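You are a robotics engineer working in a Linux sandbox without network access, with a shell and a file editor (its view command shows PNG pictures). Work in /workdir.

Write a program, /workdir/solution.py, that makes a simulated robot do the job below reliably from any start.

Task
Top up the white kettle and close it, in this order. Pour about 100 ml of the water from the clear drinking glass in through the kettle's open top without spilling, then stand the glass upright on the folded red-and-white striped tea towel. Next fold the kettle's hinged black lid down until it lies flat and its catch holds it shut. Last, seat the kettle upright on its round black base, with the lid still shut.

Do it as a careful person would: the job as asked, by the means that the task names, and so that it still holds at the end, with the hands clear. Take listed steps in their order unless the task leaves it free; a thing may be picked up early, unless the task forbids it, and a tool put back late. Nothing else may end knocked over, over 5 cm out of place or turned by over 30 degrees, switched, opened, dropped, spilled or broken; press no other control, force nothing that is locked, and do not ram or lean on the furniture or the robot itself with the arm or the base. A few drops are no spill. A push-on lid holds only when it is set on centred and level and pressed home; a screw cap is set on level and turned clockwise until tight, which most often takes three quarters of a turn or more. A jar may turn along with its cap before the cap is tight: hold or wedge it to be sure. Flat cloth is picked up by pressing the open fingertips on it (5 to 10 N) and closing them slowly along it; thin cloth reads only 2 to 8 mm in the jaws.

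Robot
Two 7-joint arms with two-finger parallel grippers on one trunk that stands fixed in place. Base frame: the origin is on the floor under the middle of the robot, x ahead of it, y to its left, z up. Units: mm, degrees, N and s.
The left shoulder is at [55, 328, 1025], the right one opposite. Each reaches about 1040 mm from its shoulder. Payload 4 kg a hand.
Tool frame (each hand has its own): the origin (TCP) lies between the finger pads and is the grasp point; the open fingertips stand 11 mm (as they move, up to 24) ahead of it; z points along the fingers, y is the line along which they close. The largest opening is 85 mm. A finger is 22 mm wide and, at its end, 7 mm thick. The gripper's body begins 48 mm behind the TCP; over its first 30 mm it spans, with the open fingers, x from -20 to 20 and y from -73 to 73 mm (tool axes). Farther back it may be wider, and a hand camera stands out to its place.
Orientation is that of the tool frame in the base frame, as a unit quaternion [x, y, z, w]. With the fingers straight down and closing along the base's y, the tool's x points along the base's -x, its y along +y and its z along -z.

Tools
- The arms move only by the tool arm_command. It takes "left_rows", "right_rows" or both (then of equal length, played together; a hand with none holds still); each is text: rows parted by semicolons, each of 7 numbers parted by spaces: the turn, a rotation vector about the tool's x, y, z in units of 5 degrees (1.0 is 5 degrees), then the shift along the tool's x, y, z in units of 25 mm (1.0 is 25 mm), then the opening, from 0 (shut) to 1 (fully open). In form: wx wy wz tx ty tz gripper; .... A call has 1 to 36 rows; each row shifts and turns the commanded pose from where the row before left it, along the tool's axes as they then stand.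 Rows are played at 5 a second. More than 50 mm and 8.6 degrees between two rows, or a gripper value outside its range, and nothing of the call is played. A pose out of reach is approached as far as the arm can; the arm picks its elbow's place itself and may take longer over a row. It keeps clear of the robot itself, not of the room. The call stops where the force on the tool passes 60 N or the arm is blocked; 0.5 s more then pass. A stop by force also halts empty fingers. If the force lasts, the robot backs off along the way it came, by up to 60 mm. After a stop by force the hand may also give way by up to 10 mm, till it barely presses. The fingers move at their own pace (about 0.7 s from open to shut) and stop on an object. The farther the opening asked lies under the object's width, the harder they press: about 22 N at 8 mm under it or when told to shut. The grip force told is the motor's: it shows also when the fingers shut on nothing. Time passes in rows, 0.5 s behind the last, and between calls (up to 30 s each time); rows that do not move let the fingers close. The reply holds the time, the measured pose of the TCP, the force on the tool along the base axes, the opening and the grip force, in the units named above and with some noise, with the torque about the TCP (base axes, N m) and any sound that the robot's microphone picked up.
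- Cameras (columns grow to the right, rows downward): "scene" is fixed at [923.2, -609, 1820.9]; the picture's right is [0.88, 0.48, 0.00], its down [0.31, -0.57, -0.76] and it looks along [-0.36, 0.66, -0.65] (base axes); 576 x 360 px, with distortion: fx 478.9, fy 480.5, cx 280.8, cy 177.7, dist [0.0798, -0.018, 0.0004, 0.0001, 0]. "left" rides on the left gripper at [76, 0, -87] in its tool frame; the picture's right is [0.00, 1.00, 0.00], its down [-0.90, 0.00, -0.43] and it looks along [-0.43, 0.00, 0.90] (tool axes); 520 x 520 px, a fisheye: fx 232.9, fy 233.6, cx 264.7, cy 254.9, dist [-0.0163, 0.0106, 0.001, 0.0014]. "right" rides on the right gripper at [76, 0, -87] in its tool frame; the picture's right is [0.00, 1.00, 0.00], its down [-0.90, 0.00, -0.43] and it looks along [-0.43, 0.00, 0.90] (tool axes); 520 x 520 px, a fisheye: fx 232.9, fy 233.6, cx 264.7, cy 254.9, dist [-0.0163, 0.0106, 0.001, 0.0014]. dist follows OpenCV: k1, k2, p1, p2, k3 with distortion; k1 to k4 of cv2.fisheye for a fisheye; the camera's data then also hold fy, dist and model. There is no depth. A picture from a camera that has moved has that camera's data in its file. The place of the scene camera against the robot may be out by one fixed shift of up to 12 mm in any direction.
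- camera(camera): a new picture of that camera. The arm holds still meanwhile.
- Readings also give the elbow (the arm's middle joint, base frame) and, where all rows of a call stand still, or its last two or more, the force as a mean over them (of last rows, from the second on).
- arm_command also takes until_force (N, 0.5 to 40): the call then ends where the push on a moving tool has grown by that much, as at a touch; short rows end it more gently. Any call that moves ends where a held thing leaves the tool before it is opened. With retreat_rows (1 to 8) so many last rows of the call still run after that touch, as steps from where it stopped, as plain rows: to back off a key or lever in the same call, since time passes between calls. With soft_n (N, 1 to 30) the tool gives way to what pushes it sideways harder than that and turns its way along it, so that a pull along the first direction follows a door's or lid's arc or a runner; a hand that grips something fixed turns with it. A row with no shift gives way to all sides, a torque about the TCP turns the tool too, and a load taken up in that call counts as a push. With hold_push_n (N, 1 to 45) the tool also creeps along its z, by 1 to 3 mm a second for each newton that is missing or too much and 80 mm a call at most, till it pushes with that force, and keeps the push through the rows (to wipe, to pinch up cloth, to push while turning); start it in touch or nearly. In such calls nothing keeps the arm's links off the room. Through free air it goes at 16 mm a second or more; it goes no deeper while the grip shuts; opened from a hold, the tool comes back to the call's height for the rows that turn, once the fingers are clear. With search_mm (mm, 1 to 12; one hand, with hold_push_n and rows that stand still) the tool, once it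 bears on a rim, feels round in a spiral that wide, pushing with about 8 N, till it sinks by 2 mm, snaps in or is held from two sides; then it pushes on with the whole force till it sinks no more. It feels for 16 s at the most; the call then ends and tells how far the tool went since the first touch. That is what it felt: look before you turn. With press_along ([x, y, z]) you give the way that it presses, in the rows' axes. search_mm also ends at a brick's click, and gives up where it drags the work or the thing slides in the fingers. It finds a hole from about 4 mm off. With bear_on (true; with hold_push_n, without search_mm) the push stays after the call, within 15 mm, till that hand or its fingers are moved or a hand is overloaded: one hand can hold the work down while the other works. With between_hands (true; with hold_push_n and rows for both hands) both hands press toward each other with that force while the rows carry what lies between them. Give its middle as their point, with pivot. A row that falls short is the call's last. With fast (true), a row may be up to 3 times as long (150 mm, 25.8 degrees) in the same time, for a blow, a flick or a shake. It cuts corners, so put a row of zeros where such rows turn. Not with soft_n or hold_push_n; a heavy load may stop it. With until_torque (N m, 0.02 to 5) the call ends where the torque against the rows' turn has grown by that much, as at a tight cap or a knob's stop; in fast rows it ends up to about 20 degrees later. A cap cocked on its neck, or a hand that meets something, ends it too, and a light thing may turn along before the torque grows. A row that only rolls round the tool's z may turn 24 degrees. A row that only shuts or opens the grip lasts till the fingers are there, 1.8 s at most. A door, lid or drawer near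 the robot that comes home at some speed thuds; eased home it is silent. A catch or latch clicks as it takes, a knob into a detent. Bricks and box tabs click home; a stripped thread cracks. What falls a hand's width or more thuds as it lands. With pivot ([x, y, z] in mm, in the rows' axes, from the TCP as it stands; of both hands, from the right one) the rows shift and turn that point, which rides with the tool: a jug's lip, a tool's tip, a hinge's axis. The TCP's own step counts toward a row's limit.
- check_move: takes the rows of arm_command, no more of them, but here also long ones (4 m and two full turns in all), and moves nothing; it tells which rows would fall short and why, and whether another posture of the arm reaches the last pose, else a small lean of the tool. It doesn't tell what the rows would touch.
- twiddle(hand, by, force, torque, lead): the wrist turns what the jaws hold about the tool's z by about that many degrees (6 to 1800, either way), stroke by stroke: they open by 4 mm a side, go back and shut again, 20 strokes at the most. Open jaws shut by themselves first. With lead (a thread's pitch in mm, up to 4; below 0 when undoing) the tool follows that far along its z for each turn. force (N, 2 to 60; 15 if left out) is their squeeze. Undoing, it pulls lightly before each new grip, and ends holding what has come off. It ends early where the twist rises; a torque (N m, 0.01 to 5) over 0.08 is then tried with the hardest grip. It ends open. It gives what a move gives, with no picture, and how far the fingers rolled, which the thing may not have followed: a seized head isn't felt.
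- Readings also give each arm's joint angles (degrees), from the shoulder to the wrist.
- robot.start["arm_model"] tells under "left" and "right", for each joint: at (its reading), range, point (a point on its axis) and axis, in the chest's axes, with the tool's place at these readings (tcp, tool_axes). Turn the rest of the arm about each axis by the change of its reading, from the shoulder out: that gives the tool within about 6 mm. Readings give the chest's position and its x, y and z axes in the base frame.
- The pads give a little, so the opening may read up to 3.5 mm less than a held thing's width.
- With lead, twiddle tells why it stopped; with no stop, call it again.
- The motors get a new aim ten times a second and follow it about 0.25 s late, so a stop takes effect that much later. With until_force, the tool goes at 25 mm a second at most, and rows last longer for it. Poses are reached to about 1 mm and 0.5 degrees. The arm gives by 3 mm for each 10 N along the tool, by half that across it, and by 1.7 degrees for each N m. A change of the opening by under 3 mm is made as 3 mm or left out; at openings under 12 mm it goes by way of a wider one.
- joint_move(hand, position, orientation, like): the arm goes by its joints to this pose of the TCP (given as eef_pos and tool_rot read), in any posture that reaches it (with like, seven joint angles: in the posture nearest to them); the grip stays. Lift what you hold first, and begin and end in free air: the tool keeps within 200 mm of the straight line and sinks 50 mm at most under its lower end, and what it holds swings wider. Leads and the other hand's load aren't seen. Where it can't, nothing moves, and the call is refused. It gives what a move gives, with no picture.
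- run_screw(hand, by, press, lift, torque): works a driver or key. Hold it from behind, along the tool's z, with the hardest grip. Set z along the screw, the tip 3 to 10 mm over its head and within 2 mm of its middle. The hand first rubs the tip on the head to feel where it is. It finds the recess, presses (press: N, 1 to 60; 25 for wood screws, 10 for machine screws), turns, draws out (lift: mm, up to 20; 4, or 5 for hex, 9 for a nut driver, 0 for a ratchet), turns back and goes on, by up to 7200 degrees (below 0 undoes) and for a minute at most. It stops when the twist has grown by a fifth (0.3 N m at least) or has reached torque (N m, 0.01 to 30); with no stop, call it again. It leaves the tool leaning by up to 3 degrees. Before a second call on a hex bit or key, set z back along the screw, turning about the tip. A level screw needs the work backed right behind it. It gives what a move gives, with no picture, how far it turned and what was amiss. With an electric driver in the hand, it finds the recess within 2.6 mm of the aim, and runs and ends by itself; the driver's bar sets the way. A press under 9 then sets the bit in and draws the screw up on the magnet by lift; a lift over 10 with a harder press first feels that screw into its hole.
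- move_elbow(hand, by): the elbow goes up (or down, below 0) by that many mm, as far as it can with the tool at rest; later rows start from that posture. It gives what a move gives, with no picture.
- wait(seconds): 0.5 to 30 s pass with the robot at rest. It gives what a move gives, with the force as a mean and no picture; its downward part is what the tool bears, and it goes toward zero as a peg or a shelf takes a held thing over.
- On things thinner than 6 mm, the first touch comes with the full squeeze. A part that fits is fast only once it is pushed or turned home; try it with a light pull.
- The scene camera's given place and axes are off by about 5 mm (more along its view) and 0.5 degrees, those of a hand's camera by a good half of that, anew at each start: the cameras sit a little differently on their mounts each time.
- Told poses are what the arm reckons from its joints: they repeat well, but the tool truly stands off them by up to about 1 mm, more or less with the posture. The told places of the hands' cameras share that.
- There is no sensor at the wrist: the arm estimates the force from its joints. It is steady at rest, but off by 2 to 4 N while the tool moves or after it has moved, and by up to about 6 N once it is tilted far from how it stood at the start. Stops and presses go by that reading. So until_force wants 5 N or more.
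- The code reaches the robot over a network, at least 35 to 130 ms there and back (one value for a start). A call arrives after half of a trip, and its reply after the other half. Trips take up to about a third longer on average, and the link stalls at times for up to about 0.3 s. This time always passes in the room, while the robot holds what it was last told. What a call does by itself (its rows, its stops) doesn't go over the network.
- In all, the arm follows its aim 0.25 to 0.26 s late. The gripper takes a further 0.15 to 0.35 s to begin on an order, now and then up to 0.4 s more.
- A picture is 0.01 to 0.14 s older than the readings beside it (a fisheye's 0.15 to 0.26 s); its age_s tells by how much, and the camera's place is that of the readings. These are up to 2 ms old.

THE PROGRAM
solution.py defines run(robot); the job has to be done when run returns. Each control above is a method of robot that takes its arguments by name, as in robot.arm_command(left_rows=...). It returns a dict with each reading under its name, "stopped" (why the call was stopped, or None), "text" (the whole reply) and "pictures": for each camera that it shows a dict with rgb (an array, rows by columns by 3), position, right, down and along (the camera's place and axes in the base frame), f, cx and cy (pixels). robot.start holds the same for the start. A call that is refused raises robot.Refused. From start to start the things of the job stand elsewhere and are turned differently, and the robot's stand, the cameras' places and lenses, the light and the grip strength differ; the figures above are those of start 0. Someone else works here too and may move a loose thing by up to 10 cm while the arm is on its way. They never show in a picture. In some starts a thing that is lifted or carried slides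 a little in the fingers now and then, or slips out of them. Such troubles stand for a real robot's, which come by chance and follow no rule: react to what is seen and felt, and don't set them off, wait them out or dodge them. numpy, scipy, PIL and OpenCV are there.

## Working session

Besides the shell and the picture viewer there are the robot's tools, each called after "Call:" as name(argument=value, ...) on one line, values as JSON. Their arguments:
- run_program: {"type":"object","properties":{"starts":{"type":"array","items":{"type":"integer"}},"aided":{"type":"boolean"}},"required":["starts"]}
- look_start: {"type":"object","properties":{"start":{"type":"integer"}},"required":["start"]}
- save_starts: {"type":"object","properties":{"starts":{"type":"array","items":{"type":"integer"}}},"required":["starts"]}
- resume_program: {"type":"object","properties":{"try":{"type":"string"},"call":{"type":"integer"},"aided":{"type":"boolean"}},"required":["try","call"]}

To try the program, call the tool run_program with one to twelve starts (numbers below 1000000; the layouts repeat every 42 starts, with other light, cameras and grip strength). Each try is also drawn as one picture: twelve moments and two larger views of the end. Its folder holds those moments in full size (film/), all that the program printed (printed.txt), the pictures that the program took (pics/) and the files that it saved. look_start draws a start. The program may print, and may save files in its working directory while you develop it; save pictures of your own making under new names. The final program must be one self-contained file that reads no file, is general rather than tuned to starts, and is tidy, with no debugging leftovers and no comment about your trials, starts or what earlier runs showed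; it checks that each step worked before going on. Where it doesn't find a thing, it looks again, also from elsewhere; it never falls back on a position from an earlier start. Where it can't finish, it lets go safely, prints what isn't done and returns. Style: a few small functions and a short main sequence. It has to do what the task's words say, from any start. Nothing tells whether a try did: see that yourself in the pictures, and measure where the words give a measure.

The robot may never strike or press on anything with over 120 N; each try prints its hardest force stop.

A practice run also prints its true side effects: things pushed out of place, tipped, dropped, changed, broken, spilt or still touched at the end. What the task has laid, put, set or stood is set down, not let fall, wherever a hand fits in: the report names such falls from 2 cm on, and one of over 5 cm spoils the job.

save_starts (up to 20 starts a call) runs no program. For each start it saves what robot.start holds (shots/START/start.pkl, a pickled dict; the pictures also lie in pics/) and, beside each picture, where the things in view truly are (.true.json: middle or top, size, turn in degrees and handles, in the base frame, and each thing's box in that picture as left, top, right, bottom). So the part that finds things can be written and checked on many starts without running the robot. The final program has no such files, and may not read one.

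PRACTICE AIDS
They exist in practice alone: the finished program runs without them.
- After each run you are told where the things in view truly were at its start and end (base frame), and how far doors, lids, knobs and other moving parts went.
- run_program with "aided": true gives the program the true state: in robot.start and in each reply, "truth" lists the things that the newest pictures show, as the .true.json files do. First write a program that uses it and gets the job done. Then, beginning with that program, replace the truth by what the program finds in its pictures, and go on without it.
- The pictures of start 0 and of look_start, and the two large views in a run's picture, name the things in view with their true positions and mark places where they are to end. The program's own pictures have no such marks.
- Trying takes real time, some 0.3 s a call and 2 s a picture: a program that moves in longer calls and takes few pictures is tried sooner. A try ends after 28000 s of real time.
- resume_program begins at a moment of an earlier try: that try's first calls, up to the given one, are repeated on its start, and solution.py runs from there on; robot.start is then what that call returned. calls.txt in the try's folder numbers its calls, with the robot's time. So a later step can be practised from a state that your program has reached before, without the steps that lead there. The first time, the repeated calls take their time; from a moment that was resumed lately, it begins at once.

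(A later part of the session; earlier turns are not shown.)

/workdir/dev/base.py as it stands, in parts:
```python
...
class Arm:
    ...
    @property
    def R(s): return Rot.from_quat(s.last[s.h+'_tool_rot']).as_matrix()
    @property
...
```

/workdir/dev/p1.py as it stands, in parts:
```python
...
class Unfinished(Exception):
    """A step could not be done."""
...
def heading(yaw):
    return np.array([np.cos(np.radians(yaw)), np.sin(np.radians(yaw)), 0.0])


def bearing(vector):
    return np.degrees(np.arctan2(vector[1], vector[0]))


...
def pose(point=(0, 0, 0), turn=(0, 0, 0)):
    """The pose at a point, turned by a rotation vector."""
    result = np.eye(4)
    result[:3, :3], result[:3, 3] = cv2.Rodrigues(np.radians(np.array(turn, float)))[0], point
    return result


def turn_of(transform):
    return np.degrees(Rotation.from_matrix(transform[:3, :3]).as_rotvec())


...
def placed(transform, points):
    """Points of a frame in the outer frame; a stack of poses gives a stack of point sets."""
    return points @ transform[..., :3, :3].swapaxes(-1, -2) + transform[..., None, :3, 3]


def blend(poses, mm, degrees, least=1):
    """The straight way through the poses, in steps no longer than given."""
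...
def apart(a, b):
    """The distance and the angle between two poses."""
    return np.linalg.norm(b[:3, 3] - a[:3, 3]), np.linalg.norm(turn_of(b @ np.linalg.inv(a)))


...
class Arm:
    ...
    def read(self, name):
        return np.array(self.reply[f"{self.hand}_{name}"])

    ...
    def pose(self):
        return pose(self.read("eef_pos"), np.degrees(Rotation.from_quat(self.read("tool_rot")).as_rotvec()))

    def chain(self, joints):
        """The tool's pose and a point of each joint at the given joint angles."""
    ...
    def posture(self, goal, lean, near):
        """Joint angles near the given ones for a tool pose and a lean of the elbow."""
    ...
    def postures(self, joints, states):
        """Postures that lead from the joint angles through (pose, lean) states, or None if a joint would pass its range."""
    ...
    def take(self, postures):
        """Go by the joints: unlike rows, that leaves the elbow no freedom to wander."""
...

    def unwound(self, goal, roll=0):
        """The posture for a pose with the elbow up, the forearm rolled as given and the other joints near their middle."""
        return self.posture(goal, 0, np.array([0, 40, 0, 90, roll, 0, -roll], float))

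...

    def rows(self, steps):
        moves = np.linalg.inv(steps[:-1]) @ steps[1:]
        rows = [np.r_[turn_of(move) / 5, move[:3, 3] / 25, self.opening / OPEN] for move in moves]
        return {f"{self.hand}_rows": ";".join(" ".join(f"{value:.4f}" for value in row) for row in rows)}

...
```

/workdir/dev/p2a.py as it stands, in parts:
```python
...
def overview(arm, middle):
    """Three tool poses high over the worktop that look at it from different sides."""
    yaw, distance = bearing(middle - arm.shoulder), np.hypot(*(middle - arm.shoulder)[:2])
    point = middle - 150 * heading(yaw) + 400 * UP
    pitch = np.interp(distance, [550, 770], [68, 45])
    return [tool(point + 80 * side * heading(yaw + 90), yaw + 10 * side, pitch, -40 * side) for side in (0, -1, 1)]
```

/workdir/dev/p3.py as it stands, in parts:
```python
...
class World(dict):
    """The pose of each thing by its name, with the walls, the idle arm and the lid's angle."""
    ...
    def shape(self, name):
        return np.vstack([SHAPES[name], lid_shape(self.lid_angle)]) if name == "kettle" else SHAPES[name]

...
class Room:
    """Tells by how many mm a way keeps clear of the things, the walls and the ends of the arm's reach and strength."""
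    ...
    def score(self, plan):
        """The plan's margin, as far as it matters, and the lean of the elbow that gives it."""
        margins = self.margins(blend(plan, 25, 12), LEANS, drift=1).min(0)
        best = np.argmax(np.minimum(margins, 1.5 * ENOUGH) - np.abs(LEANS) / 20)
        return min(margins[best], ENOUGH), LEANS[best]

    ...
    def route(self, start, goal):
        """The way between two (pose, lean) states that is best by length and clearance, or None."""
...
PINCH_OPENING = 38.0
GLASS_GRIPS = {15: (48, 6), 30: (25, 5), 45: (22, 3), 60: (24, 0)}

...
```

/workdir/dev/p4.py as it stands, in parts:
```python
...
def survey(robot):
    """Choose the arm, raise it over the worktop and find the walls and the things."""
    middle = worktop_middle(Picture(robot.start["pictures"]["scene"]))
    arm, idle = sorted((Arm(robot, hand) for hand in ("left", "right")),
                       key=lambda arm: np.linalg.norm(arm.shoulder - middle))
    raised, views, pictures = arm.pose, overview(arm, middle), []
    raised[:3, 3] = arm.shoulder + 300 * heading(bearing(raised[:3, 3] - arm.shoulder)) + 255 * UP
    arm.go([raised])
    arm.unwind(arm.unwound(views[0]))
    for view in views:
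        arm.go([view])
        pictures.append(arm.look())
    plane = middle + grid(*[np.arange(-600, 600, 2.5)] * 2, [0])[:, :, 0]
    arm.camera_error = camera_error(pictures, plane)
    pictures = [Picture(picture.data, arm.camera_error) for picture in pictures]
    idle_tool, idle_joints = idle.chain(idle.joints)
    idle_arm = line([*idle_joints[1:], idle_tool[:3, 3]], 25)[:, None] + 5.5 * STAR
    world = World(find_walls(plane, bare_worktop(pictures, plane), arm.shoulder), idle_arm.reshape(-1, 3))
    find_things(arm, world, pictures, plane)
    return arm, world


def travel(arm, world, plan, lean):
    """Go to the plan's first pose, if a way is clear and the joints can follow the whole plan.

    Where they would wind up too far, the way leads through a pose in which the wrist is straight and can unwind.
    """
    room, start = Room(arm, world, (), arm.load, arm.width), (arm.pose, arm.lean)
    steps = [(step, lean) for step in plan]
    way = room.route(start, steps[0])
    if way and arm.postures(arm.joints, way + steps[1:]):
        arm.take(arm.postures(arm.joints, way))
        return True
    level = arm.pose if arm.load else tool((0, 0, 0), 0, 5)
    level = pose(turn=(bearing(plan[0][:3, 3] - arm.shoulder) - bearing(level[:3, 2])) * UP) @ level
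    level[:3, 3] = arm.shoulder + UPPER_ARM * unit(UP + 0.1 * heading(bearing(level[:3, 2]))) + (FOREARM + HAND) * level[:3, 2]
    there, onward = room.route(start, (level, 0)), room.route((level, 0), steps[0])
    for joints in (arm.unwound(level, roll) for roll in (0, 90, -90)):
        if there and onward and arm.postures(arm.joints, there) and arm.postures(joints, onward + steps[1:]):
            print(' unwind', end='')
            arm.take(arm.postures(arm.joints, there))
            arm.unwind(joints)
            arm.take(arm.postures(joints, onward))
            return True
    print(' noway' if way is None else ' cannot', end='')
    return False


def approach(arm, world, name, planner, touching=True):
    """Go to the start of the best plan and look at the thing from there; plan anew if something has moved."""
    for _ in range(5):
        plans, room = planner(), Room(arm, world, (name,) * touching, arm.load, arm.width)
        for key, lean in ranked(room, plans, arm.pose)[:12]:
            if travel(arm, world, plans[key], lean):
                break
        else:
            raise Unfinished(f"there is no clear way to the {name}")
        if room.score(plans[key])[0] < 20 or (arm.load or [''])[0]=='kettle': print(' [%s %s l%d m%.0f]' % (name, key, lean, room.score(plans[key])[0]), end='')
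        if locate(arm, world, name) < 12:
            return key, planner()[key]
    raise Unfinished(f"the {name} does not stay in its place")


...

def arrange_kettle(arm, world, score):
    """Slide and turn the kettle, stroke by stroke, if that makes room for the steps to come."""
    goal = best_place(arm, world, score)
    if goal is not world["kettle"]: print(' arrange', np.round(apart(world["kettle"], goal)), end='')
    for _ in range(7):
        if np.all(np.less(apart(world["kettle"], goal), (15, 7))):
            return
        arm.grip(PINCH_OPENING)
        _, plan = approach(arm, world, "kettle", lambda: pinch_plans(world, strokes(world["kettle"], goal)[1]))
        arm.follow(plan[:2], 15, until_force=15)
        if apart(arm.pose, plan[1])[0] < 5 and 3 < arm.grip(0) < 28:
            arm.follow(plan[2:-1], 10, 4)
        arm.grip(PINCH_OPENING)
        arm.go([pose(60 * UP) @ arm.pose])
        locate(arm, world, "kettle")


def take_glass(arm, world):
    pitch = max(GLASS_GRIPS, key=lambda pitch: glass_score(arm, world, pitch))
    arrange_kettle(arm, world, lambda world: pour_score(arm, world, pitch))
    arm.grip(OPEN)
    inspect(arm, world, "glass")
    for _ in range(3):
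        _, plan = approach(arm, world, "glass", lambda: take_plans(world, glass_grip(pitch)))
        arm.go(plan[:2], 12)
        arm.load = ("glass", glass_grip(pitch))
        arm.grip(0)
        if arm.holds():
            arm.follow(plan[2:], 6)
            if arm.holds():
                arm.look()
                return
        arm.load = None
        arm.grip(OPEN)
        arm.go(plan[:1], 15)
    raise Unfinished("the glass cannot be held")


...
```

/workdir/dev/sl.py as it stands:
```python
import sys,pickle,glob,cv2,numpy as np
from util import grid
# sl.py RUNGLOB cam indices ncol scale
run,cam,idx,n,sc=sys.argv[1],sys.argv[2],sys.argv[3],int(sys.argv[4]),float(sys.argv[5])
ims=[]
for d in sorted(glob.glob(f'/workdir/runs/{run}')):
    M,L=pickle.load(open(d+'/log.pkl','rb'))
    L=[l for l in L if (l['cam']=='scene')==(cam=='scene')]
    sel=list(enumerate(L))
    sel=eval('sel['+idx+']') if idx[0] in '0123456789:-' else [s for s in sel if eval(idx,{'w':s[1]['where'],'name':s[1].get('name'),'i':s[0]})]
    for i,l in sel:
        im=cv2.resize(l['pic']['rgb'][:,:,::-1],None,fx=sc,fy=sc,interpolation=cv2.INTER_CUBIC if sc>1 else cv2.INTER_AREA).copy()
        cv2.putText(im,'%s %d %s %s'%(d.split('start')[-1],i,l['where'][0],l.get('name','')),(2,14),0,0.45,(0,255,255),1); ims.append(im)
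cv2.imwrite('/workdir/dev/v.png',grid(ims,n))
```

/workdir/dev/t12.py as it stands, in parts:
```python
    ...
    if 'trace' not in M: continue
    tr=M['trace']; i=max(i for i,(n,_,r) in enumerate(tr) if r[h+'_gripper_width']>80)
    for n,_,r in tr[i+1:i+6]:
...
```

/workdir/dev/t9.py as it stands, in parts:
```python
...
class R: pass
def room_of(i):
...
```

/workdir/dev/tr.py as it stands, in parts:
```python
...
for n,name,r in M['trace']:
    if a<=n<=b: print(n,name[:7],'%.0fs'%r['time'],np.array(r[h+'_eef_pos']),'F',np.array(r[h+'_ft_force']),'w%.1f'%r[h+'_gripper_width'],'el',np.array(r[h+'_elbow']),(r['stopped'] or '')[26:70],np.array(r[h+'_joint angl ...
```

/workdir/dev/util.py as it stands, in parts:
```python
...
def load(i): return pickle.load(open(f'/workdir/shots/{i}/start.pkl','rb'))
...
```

```bash
cd /workdir/dev; python sl.py '022_start[08]' hand "w[0]=='pour'" 5 0.6; cat ../runs/022_start0/printed.txt | head; ls ../runs/022_start0 ../runs/022_start0/film
```

```text
walls 2 unwind FAILED Refused('it found no way there; nothing moved') ['stand_glass', 'approach', 'travel'] END [-168.3 -177.1] z -17.0 tilt 0
../runs/022_start0:
calls.txt
film
film.png
log.pkl
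pics
printed.txt
solution.py

../runs/022_start0/film:
00_0s.png
01_13s.png
02_18s.png
03_28s.png
04_38s.png
05_46s.png
06_52s.png
07_61s.png
08_79s.png
09_91s.png
10_98s.png
11_103s.png
```

View /workdir/dev/v.png

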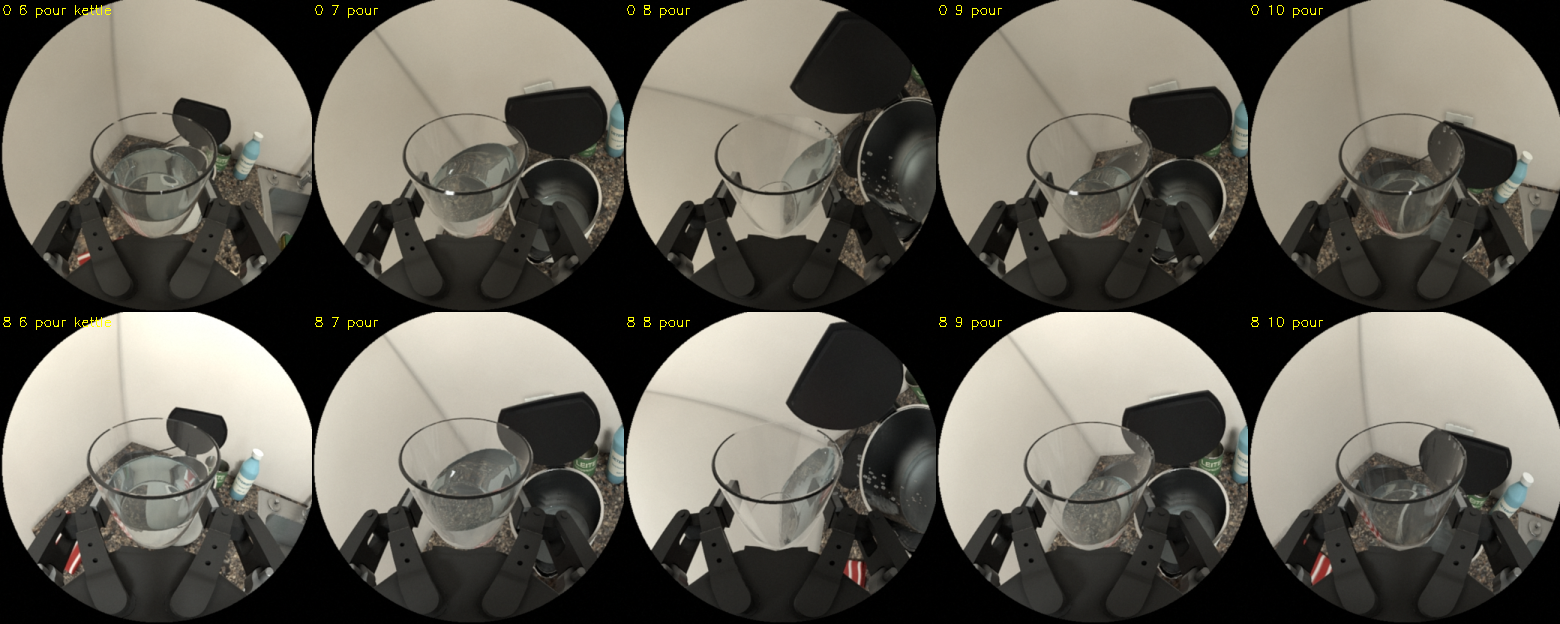

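```bash
cd /workdir/dev; python - <<'E'
s=open('p1.py').read()
old=s[s.index('    def unwound(self, goal, roll=0):'):s.index('    def rows(self, steps):')]
new='''    def rest(self, yaw, bend):
        """The posture with the upper arm up, the forearm ahead along yaw, nothing rolled and the wrist bent down by bend."""
        joints = np.array([0, 8, 0, 90, 0, bend, 0.0])
        joints[0] = (yaw - bearing(self.chain(joints)[0][:3, 3] - self.shoulder)) * np.sign(self.model["axis"][0][2])
        return joints

    def unwind(self, end):
        self.take(np.linspace(self.joints, end, 2 + int(np.abs(end - self.joints).max() / 45))[1:])

'''
s=s.replace(old,new)
open('p1.py','w').write(s)
s=open('p4.py').read()
old=s[s.index('def travel('):s.index('def approach(')]
new='''def way_to(arm, room, joints, start, plan, lean):
    """The postures on a clear way to the plan's start, if the joints can then follow the whole plan.

    A level hand has to arrive with its wrist bent upward, which leaves the joints room to turn a load.
    """
    way = room.route(start, (plan[0], lean))
    whole = way and arm.postures(joints, way + [(step, lean) for step in plan[1:]])
    if whole and (arm.load or plan[0][2, 2] < -0.55 or whole[-1][5] < 0):
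        return arm.postures(joints, way)
    print(' noway' if way is None else '', end='')
    return None


def travel(arm, world, plan, lean):
    """Go to the plan's start; if need be, the empty hand unwinds its wrist high over the worktop first."""
    room, start = Room(arm, world, (), arm.load, arm.width), (arm.pose, arm.lean)
    direct = way_to(arm, room, arm.joints, start, plan, lean)
    if direct:
        arm.take(direct)
    if direct or arm.load:
        print('' if direct else ' cannot', end='')
        return bool(direct)
    yaw = bearing(world["kettle"][:3, 3] + world["towel"][:3, 3] - 2 * arm.shoulder)
    up = room.route(start, (arm.chain(arm.rest(yaw, 0))[0], 0))
    rising = up and arm.postures(arm.joints, up)
    for rest in (arm.rest(yaw, bend) for bend in (-20, 20) if rising):
        onward = way_to(arm, room, rest, (arm.chain(rest)[0], 0), plan, lean)
        if onward:
            print(' unwind', end='')
            arm.take(rising[:-1])
            arm.unwind(arm.rest(yaw, np.copysign(20, arm.joints[5])))
            arm.take([rest, *onward])
            return True
    print(' cannot', end='')
    return False


'''
s=s.replace(old,new)
s=s.replace("arm.unwind(arm.unwound(views[0]))","arm.unwind(arm.posture(views[0], 0, arm.rest(bearing(middle - arm.shoulder), 60)))")
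open('p4.py','w').write(s)
s=open('p3.py').read()
s=s.replace("{15: (48, 6), 30: (25, 5), 45: (22, 3), 60: (24, 0)}","{15: (48, 6), 30: (25, 5)}")
open('p3.py','w').write(s)
E
cat > sim.py <<'E'
# kinematic stand-in for the robot: runs the whole program offline with truth
import sys,time,pickle,io,contextlib
for f in('p1','p2a','p2b','p3','p4','devw'): exec(open(f+'.py').read())
import t9
np.set_printoptions(precision=0,suppress=True,linewidth=200)
class Fake:
    Refused=RuntimeError
    def __init__(s,arm): s.arm=arm; s.start=arm.robot.start; s.q=arm.joints; s.w=85.; s.n=0; s.worst=0
    def reply(s):
        a=s.arm; P,pts=a.chain(s.q); h=a.hand; s.n+=1
        return {h+'_eef_pos':P[:3,3],h+'_tool_rot':Rotation.from_matrix(P[:3,:3]).as_quat(),h+'_joint angles':s.q,h+'_elbow':pts[3],h+'_gripper_width':s.w,h+'_ft_force':np.array([0,0,-15.]),'stopped':None,'text':'click'}
    def joint_move(s,hand,position,like,orientation):
        like=np.array(like); d=np.abs(like-s.q)
        if s.arm.load:
            P=[s.arm.chain(s.q+t*(like-s.q))[0] for t in (0,.5,1)]; s.worst=max(s.worst,apart(blend([P[0],P[2]],1e9,1e9,2)[1],P[1])[1])
        s.q=like; return s.reply()
    def wait(s,seconds): return s.reply()
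    def arm_command(s,**k):
        a=s.arm; P=a.pose; lean=a.lean
        for row in k[a.hand+'_rows'].split(';'):
            r=np.array(row.split(),float); P=P@pose(r[3:6]*25,r[:3]*5)
        lo,hi=np.transpose(a.model['range']); s.q=a.posture(P,lean,s.q)
        if np.any(s.q<lo) or np.any(s.q>hi): print(' RANGE',s.q,end='')
        s.w=r[6]*85 if r[6]>0 else {'take_glass':74,'arrange_kettle':9}.get(sys._getframe(3).f_code.co_name,0)
        f=sys._getframe(2)
        if f.f_code.co_name=='arrange_kettle' and s.w==0: s.w=9; f.f_locals['world']['kettle']=P@np.linalg.inv(a.pose)@f.f_locals['world']['kettle']
        return s.reply()
def locate(arm,world,name): return 0
Arm.look=lambda s:None
for i in map(int,sys.argv[1:]):
    a0,w0=t9.room_of(i%42); arm=Arm(a0.robot,a0.hand); w=World(w0.walls,w0.idle_arm); w.update(w0); arm.robot=F=Fake(arm); t=time.time(); print(i,end='')
    if i>=42:
        rng=np.random.default_rng(i); nm=('glass','kettle','towel')[i//42%3]
        for _ in range(100):
            m=pose(rng.uniform(50,100)*heading(rng.uniform(0,360)))@w[nm]; pts=placed(m,w.shape(nm)); flat=lambda p:p*[1,1,0]
            if cKDTree(flat(np.vstack([placed(w[o],w.shape(o)) for o in w if o!=nm]))).query(flat(pts))[0].min()>15 and (w.walls[1]-pts@w.walls[0].T).min()>15 and (w.walls[1]-pts@w.walls[0].T)[:,0].max()<610: w[nm]=m; break
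    mid=(w['kettle'][:3,3]+w['towel'][:3,3])/2; v=overview(arm,mid)[2]; F.q=arm.posture(v,0,arm.rest(bearing(mid-arm.shoulder),60)); arm.reply=F.reply()
    try:
        for step in (take_glass,pour,stand_glass,shut_lid,seat_kettle): step(arm,w); print(' |',end='')
    except Unfinished as e: print(' FAILED',e,end='')
    print(' n%d dev%.1f t%.0f'%(F.n,F.worst,time.time()-t),flush=True)
E
time python sim.py 12 0 17
```

```text
12 unwind FAILED the glass cannot be held n41 dev0.0 t1
0 unwind FAILED the glass cannot be held n43 dev0.0 t1
17 unwind FAILED the glass cannot be held n42 dev0.0 t1
real	0m4.660s
user	0m4.731s
sys	0m0.067s
```

```bash
cd /workdir/dev; python - <<'E'
s=open('sim.py').read()
s=s.replace("s.w=r[6]*85 if r[6]>0 else {'take_glass':74,'arrange_kettle':9}.get(sys._getframe(3).f_code.co_name,0)","s.w=r[6]*85 if r[6]>0 else 74 if a.load else 9 if sys._getframe(3).f_code.co_name=='arrange_kettle' else 0")
open('sim.py','w').write(s)
E
(python sim.py $(seq 0 20) > o1.txt & python sim.py $(seq 21 41) > o2.txt; wait); cat o1.txt o2.txt | sed 's/seats \[[^]]*\] [0-9.]*//g' | cut -c1-260
```

```text
0 unwind | | |  arrange [60. 90.] unwind [kettle 5 l0 m19] | FAILED there is no clear way to the base n84 dev0.4 t5
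1 unwind | [kettle (0, 1) l0 m14] | |  |  lift (150, 0) [base 125 l80 m10] | n91 dev4.0 t14
2 arrange [ 0. 75.] unwind | cannot cannot cannot cannot cannot [kettle (80, -1) l0 m8] | |  |  lift (0, 0) [base -25 l0 m25] | n117 dev0.4 t10
3 unwind | | |  |  lift (100, 0) [base -100 l80 m25] | n84 dev5.8 t4
4 unwind | | |  |  lift (150, 35) [base -100 l80 m25] | n86 dev3.5 t4
5 unwind | | |  cannot [kettle (1, 0, 25) l0 m17] |  lift (200, 0) FAILED there is no clear way to the base n77 dev2.2 t8
6 unwind | | |  arrange [ 0. 60.] unwind |  unwind lift (100, 35) cannot cannot cannot cannot FAILED there is no clear way to the base n110 dev0.6 t7
7 unwind | | |  |  lift (100, 0) [base -95 l80 m13] | n86 dev3.0 t7
8 unwind | | |  arrange [60. 45.] unwind |  [kettle -1 l0 m10] lift (0, 0) cannot cannot cannot cannot [base 135 l80 m7] | n103 dev5.3 t10
9 arrange [ 0. 45.] unwind [glass 30 l0 m8] | | |  arrange [ 0. 90.] unwind |  unwind lift (0, 0) [base 130 l60 m25] | n159 dev11.2 t9
10 unwind | cannot cannot cannot [kettle (-50, -1) l0 m13] | |  |  lift (0, 0) [base -140 l-60 m25] | n91 dev4.1 t5
11 unwind | | |  |  [kettle -1 l0 m13] lift (100, 0) [base 135 l40 m25] | n87 dev0.7 t8
12 unwind | | |  |  lift (50, 0) [base 125 l60 m25] | n86 dev2.5 t3
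13 unwind | | |  |  lift (200, 0) [base -100 l80 m25] | n87 dev2.8 t3
14 arrange [ 0. 15.] unwind | | |  |  lift (0, 0) cannot cannot [base 125 l80 m11] | n100 dev1.7 t5
15 unwind | | |  |  lift (0, 0) [base -45 l0 m25] RANGE [-42.  22.   3. 146.  -1. -68.  49.] | n89 dev1.3 t4
16 unwind | | |  |  lift (100, 0) [base -95 l80 m25] | n87 dev4.3 t3
17 unwind | | |  cannot unwind |  unwind lift (0, 0) [base 135 l20 m25] | n109 dev0.7 t5
18 unwind | | |  cannot unwind |  unwind lift (50, 0) FAILED there is no clear way to the base n98 dev5.1 t9
19 arrange [180.  75.] unwind unwind unwind | | |  |  lift (0, 0) [base -105 l60 m25] | n143 dev6.4 t16
20 unwind | | |  |  unwind lift (50, 0) [base -105 l80 m25] | n106 dev2.4 t4
21 arrange [120.  60.] unwind | | |  |  lift (0, 0) cannot cannot cannot [base 120 l80 m8] | n115 dev5.3 t13
22 unwind | | |  cannot unwind |  unwind lift (0, 0) [base 165 l0 m25] | n104 dev0.4 t6
23 arrange [ 0. 30.] unwind | | |  |  unwind lift (0, 0) [base -100 l80 m24] | n111 dev4.3 t6
24 unwind | | cannot cannot cannot cannot cannot cannot cannot cannot FAILED there is no clear way to the towel n36 dev5.1 t2
25 unwind | | |  |  lift (50, 0) cannot [base 130 l80 m10] | n93 dev1.5 t4
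26 unwind | cannot cannot cannot [kettle (-50, -1) l0 m12] | |  |  lift (0, 0) [base -150 l-40 m25] | n89 dev3.2 t5
27 arrange [180.  90.] [kettle 48 l0 m17] unwind | | |  arrange [ 0. 45.] unwind |  unwind lift (0, 0) cannot cannot cannot cannot FAILED there is no clear way to the base n139 dev0.4 t20
28 unwind | | |  |  unwind lift (150, 35) [base -90 l60 m25] | n95 dev3.5 t4
29 unwind | | |  |  lift (100, 0) [base -95 l80 m14] | n93 dev1.9 t7
30 arrange [60. 75.] [kettle 1 l60 m20] unwind | | |  |  lift (0, 0) [base 120 l20 m25] | n110 dev1.3 t11
31 unwind | | |  |  lift (100, 0) [base 140 l40 m5] | n89 dev1.1 t4
32 unwind | | |  |  lift (100, 0) [base -95 l80 m20] | n84 dev4.4 t4
33 unwind | | |  |  lift (150, 0) [base -95 l80 m12] | n90 dev2.9 t8
34 arrange [60. 15.] unwind | [kettle (10, 1) l0 m12] | |  |  lift (50, 0) cannot cannot [base 120 l80 m9] | n109 dev1.8 t17
35 unwind | | |  |  lift (100, 0) FAILED there is no clear way to the base n83 dev3.6 t8
36 unwind | | |  |  lift (0, 0) [base -145 l-40 m25] | n92 dev2.1 t4
37 arrange [120.  30.] [kettle 1 l0 m11] unwind | | |  unwind RANGE [  17.   21.    1.   95.  271.   16. -264.] RANGE [  16.   23.    2.   97.  258.   17. -250.] RANGE [  17.   19.    3.   90.  290.   18. -284.] | RANGE [  17.   19.    2.   90.  291.   18. -28
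38 unwind | | |  arrange [ 0. 75.] unwind |  lift (150, 35) [base -85 l20 m25] | n111 dev1.2 t5
39 unwind | | |  arrange [ 0. 60.] unwind |  unwind lift (0, 0) cannot [base 135 l80 m22] | n132 dev3.6 t5
40 unwind | | |  |  lift (150, 0) [base -85 l20 m25] | n85 dev1.4 t3
41 unwind | | |  | unwind  lift (50, 0) FAILED there is no clear way to the base n89 dev3.7 t7
```

```bash
cd /workdir/dev; cat > dbg.py <<'E'
import sys,re
src=open('sim.py').read()
src=src.replace("except Unfinished as e: print(' FAILED',e,end='')","""except Unfinished as e:
        print(' FAILED',e); tb=sys.exc_info()[2]
        while tb.tb_next: tb=tb.tb_next
        L=tb.tb_frame.f_locals; sc=sorted(((L['room'].score(p),k) for k,p in L['plans'].items()),key=lambda x:-x[0][0])[:4]; print('  ',tb.tb_frame.f_back.f_code.co_name,[(round(a),int(b),k) for (a,b),k in sc],arm.joints,arm.lean,{k:v[:2,3] for k,v in w.items() if k in('kettle','base','towel','glass')})""")
exec(src)
E
python dbg.py 0 5 6 18 24 27 35 41
```

```text
0 unwind | | | seats [-7. 12.] 35.7 arrange [60. 90.] unwind [kettle 5 l0 m19] | FAILED there is no clear way to the base
   inspect [(-5, 0, (-10, 35)), (-11, 0, (50, 35)), (-15, 0, (-20, 35)), (-17, 0, (10, 35))] [ 30.  24.   5.  62.  22.  61. -39.] 0 {'kettle': array([733., 155.]), 'glass': array([562., 224.]), 'towel': array([562., 224.]), 'base': array([959., 317.])}
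 n84 dev0.4 t5
5 unwind | | | seats [ 0. 20.] 34.5 cannot [kettle (1, 0, 25) l0 m17] | seats [ 0. 20.] 34.5 lift (200, 0) FAILED there is no clear way to the base
   seat_kettle [(0, 80, -100), (-1, 80, -95), (-1, 80, -105), (-4, 80, -90)] [ 42.  34.   3.  93. -65. -44.  96.] 0 {'kettle': array([913.,  66.]), 'glass': array([646., 362.]), 'towel': array([646., 362.]), 'base': array([934., 329.])}
 n77 dev2.2 t8
6 unwind | | | seats [ 11. -23.] 35.7 arrange [ 0. 60.] unwind | seats [ 11. -23.] 35.7 unwind lift (100, 35) cannot cannot cannot cannot FAILED there is no clear way to the base
   seat_kettle [(11, 80, -90), (10, 80, -95), (9, 80, -85), (7, 80, -100)] [ 51.  51.   3.  58. -99. -78. 123.] 0 {'kettle': array([748., 142.]), 'glass': array([705., 362.]), 'towel': array([705., 362.]), 'base': array([926., 457.])}
 n110 dev0.6 t6
18 unwind | | | seats [ 4. 23.] 34.5 cannot unwind | seats [ 4. 23.] 34.5 unwind lift (50, 0) FAILED there is no clear way to the base
   seat_kettle [(4, 80, -100), (4, 80, -95), (2, 80, -105), (1, 80, -90)] [ 22.  27.   3. 105.  49. -43.  14.] 0 {'kettle': array([793.,  10.]), 'glass': array([693., 315.]), 'towel': array([693., 315.]), 'base': array([928., 339.])}
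 n98 dev5.1 t9
24 unwind | | cannot cannot cannot cannot cannot cannot cannot cannot FAILED there is no clear way to the towel
   stand_glass [(25, 0, 30), (25, 0, 40), (25, 0, 50), (25, 0, 60)] [   3.   26.   -4.   88. -124.   15.  130.] -3 {'kettle': array([900.,  91.]), 'glass': array([661.,  49.]), 'towel': array([654., 354.]), 'base': array([943., 360.])}
 n36 dev5.1 t2
27 arrange [180.  90.] [kettle 48 l0 m17] unwind | | | seats [-8. 10.] 35.1 arrange [ 0. 45.] unwind | seats [-8. 10.] 35.1 unwind lift (0, 0) cannot cannot cannot cannot FAILED there is no clear way to the base
   seat_kettle [(10, 80, 125), (10, 80, 130), (8, 80, 120), (7, 80, 135)] [  46.   34.    3.   93. -100.  -84.    4.] 0 {'kettle': array([704., 134.]), 'glass': array([570., 314.]), 'towel': array([570., 314.]), 'base': array([953., 324.])}
 n139 dev0.4 t19
35 unwind | | | seats [-6. 13.] 35.4 | seats [-6. 13.] 35.4 lift (100, 0) FAILED there is no clear way to the base
   seat_kettle [(-6, 80, -100), (-7, 80, -95), (-8, 80, -105), (-9, 80, -90)] [ 39.  37.   3.  86. -66. -41.  99.] 0 {'kettle': array([860., 109.]), 'glass': array([591., 442.]), 'towel': array([591., 442.]), 'base': array([953., 375.])}
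 n83 dev3.6 t8
41 unwind | | | seats [-6. 13.] 35.4 | unwind seats [-6. 13.] 35.4 lift (50, 0) FAILED there is no clear way to the base
   seat_kettle [(-6, 80, -100), (-7, 80, -95), (-8, 80, -105), (-9, 80, -90)] [ 28.  29.   3. 101. -30. -33.  71.] 0 {'kettle': array([822., 196.]), 'glass': array([655., 443.]), 'towel': array([655., 443.]), 'base': array([953., 375.])}
 n89 dev3.7 t7
```

```bash
cd /workdir/dev; cat > dbg2.py <<'E'
import sys
src=open('sim.py').read()
src=src.replace("def locate(","""_p=Arm.postures
def pp(s,joints,states):
    r=_p(s,joints,states)
    if r is None and s.load:
        rg=s.model['range']; s.model['range']=[[-999,999]]*7; x=_p(s,joints,states); s.model['range']=rg
        print('\\n',[(np.round(p[:3,3]),int(bearing(p[:3,2])),int(l)) for p,l in states]); print(np.array([joints]+x)[::2]); raise Unfinished('dbg')
    return r
Arm.postures=pp
def locate(""")
exec(src)
E
python dbg2.py 6 27 8 2 10 2>&1 | cut -c1-400
```

```text
6 unwind | | | seats [ 11. -23.] 35.7 arrange [ 0. 60.] unwind | seats [ 11. -23.] 35.7 unwind lift (100, 35)
 [(array([ 722.,   14., 1133.]), 32, 0), (array([ 826.,  173., 1217.]), 16, 80), (array([ 931.,  332., 1140.]), 0, 80), (array([ 931.,  332., 1055.]), 0, 80)]
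[[  51.   51.    3.   58.  -99.  -78.  123.]
 [  66.   49.   55.   72. -129.  -36.  133.]
 [  64.   62.   96.   77. -248.  -21.  234.]
 [  45.   67.   94.   80. -309.  -37.  292.]
 [  34.   77.   88.   80. -333.  -47.  311.]]
 FAILED dbg n110 dev0.6 t6
27 arrange [180.  90.] [kettle 48 l0 m17] unwind | | | seats [-8. 10.] 35.1 arrange [ 0. 45.] unwind | seats [-8. 10.] 35.1 unwind lift (0, 0)
 [(array([ 614.,  222., 1133.]), 47, 0), (array([ 885.,  430., 1140.]), 35, 80), (array([ 885.,  430., 1055.]), 35, 80)]
[[  46.   34.    3.   93. -100.  -84.    4.]
 [  57.   46.   59.   90. -115.  -32.   14.]
 [  40.   69.   89.   72. -242.  -16.  122.]]
 FAILED dbg n139 dev0.4 t19
8 unwind | | | seats [-3. 13.] 39.6 arrange [60. 45.] unwind | seats [-3. 13.] 39.6 [kettle -1 l0 m10] lift (0, 0)
 [(array([ 884.,  203., 1133.]), -37, 0), (array([ 935.,  431., 1140.]), 35, 80), (array([ 935.,  431., 1055.]), 35, 80)]
[[  -5.   46.    2.   69.   77.  -45. -115.]
 [  19.   44.   40.   80.   46.  -39. -113.]
 [  35.   56.   68.   77.   39.  -21. -137.]
 [  33.   72.   90.   57.  131.  -21. -256.]]
 FAILED dbg n91 dev0.2 t9
2 arrange [ 0. 75.] unwind |
 [(array([ 714.,  526., 1027.]), 80, 0), (array([ 494.,  538., 1391.]), 55, 0), (array([ 275.,  551., 1216.]), 29, 0), (array([ 370.,  606., 1206.]), 29, 0), (array([ 366.,  612., 1206.]), 43, 0), (array([ 367.,  610., 1202.]), 53, 0), (array([ 372.,  602., 1209.]), 59, 0)]
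[[   8.   49.    3.   63. -119.  -75.   73.]
 [   8.   24.    4.   81. -118.  -70.   84.]
 [  14.    4.   11.   81. -125.  -70.  109.]
 [  -7.  -14.   -2.   91. -136.  -61.  128.]
 [ -46.  -33.    1.  116. -194.  -39.  197.]
 [ -74.  -27.    1.  123. -234.  -48.  249.]
 [ -52.  -22.   -0.  123. -214.  -23.  233.]
 [ -30.  -23.   -1.  129. -116.  -20.  150.]
 [ -12.  -18.   -2.  136.  -82.  -46.  129.]]
 FAILED dbg n50 dev0.0 t5
10 unwind |
 [(array([ 448., -477., 1004.]), 39, 0), (array([ 562., -443., 1269.]), -15, 0), (array([ 676., -410., 1193.]), -70, 0), (array([ 713., -513., 1183.]), -70, 0), (array([ 729., -508., 1185.]), -63, 0), (array([ 735., -505., 1187.]), -58, 0), (array([ 730., -507., 1203.]), -55, 0)]
[[ -64.   35.    1.  120.  110.  -83.  -24.]
 [ -55.   11.    2.  131.   87.  -69.  -39.]
 [ -33.  -10.   -3.  127.   68.  -27.  -59.]
 [  -6.   -5.  -10.  115.   95.   29. -105.]
 [  23.   14.    5.  100.   84.   62. -110.]
 [  23.   36.    3.   70.   74.   86. -106.]
 [  12.   38.    3.   69.   77.   75. -104.]
 [  11.   36.    3.   74.   81.   69. -132.]
 [  11.   34.    3.   81.   89.   64. -164.]
 [  11.   33.    3.   87.   99.   65. -196.]]
 FAILED dbg n27 dev0.0 t2
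```

```bash
cd /workdir/dev; python - <<'E'
from t9 import *
print(np.__version__)
np.set_printoptions(precision=2)
r=R(); r.start=load(0)
for h in('left','right'):
    a=Arm(r,h); P,pts=a.chain(np.zeros(7)); print(h,P,pts-a.shoulder,a.model['range'])
    print(np.array([turn_of(a.chain(np.eye(7)[i])[0]@np.linalg.inv(P)) for i in range(7)]))
E
```

```text
2.3.5
left [[  -1.     -0.      0.     60.12]
 [   0.     -1.     -0.    328.58]
 [   0.     -0.      1.   2069.42]
 [   0.      0.      0.      1.  ]] [[   5.1     1.8  -128.4 ]
 [   5.09    7.21    0.  ]
 [   5.08   13.53  210.35]
 [   5.06    7.16  420.76]
 [   5.08    0.85  629.18]
 [   5.16    0.66  735.12]
 [   5.14    0.46  902.52]] [[-175.0, 175.0], [-126.0, 126.0], [-175.0, 175.0], [2.0, 145.0], [-175.0, 175.0], [-117.0, 117.0], [-175.0, 175.0]]
[[-0. -0. -1.]
 [-0.  1. -0.]
 [ 0.  0.  1.]
 [ 0.  1.  0.]
 [ 0.  0.  1.]
 [ 0.  1. -0.]
 [ 0. -0.  1.]]
right [[  -1.     -0.     -0.     59.88]
 [   0.     -1.     -0.   -328.84]
 [  -0.     -0.      1.   2069.38]
 [   0.      0.      0.      1.  ]] [[  -5.2    -1.3  -128.4 ]
 [  -5.22   -6.66    0.  ]
 [  -5.28  -13.08  210.36]
 [  -5.31   -6.65  420.7 ]
 [  -5.37   -0.34  629.11]
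 [  -5.43   -0.08  735.08]
 [  -5.44   -0.01  902.58]] [[-175.0, 175.0], [-126.0, 126.0], [-175.0, 175.0], [2.0, 145.0], [-175.0, 175.0], [-117.0, 117.0], [-175.0, 175.0]]
[[-0. -0.  1.]
 [ 0.  1.  0.]
 [ 0. -0. -1.]
 [ 0.  1.  0.]
 [ 0.  0. -1.]
 [ 0.  1.  0.]
 [ 0.  0. -1.]]
```

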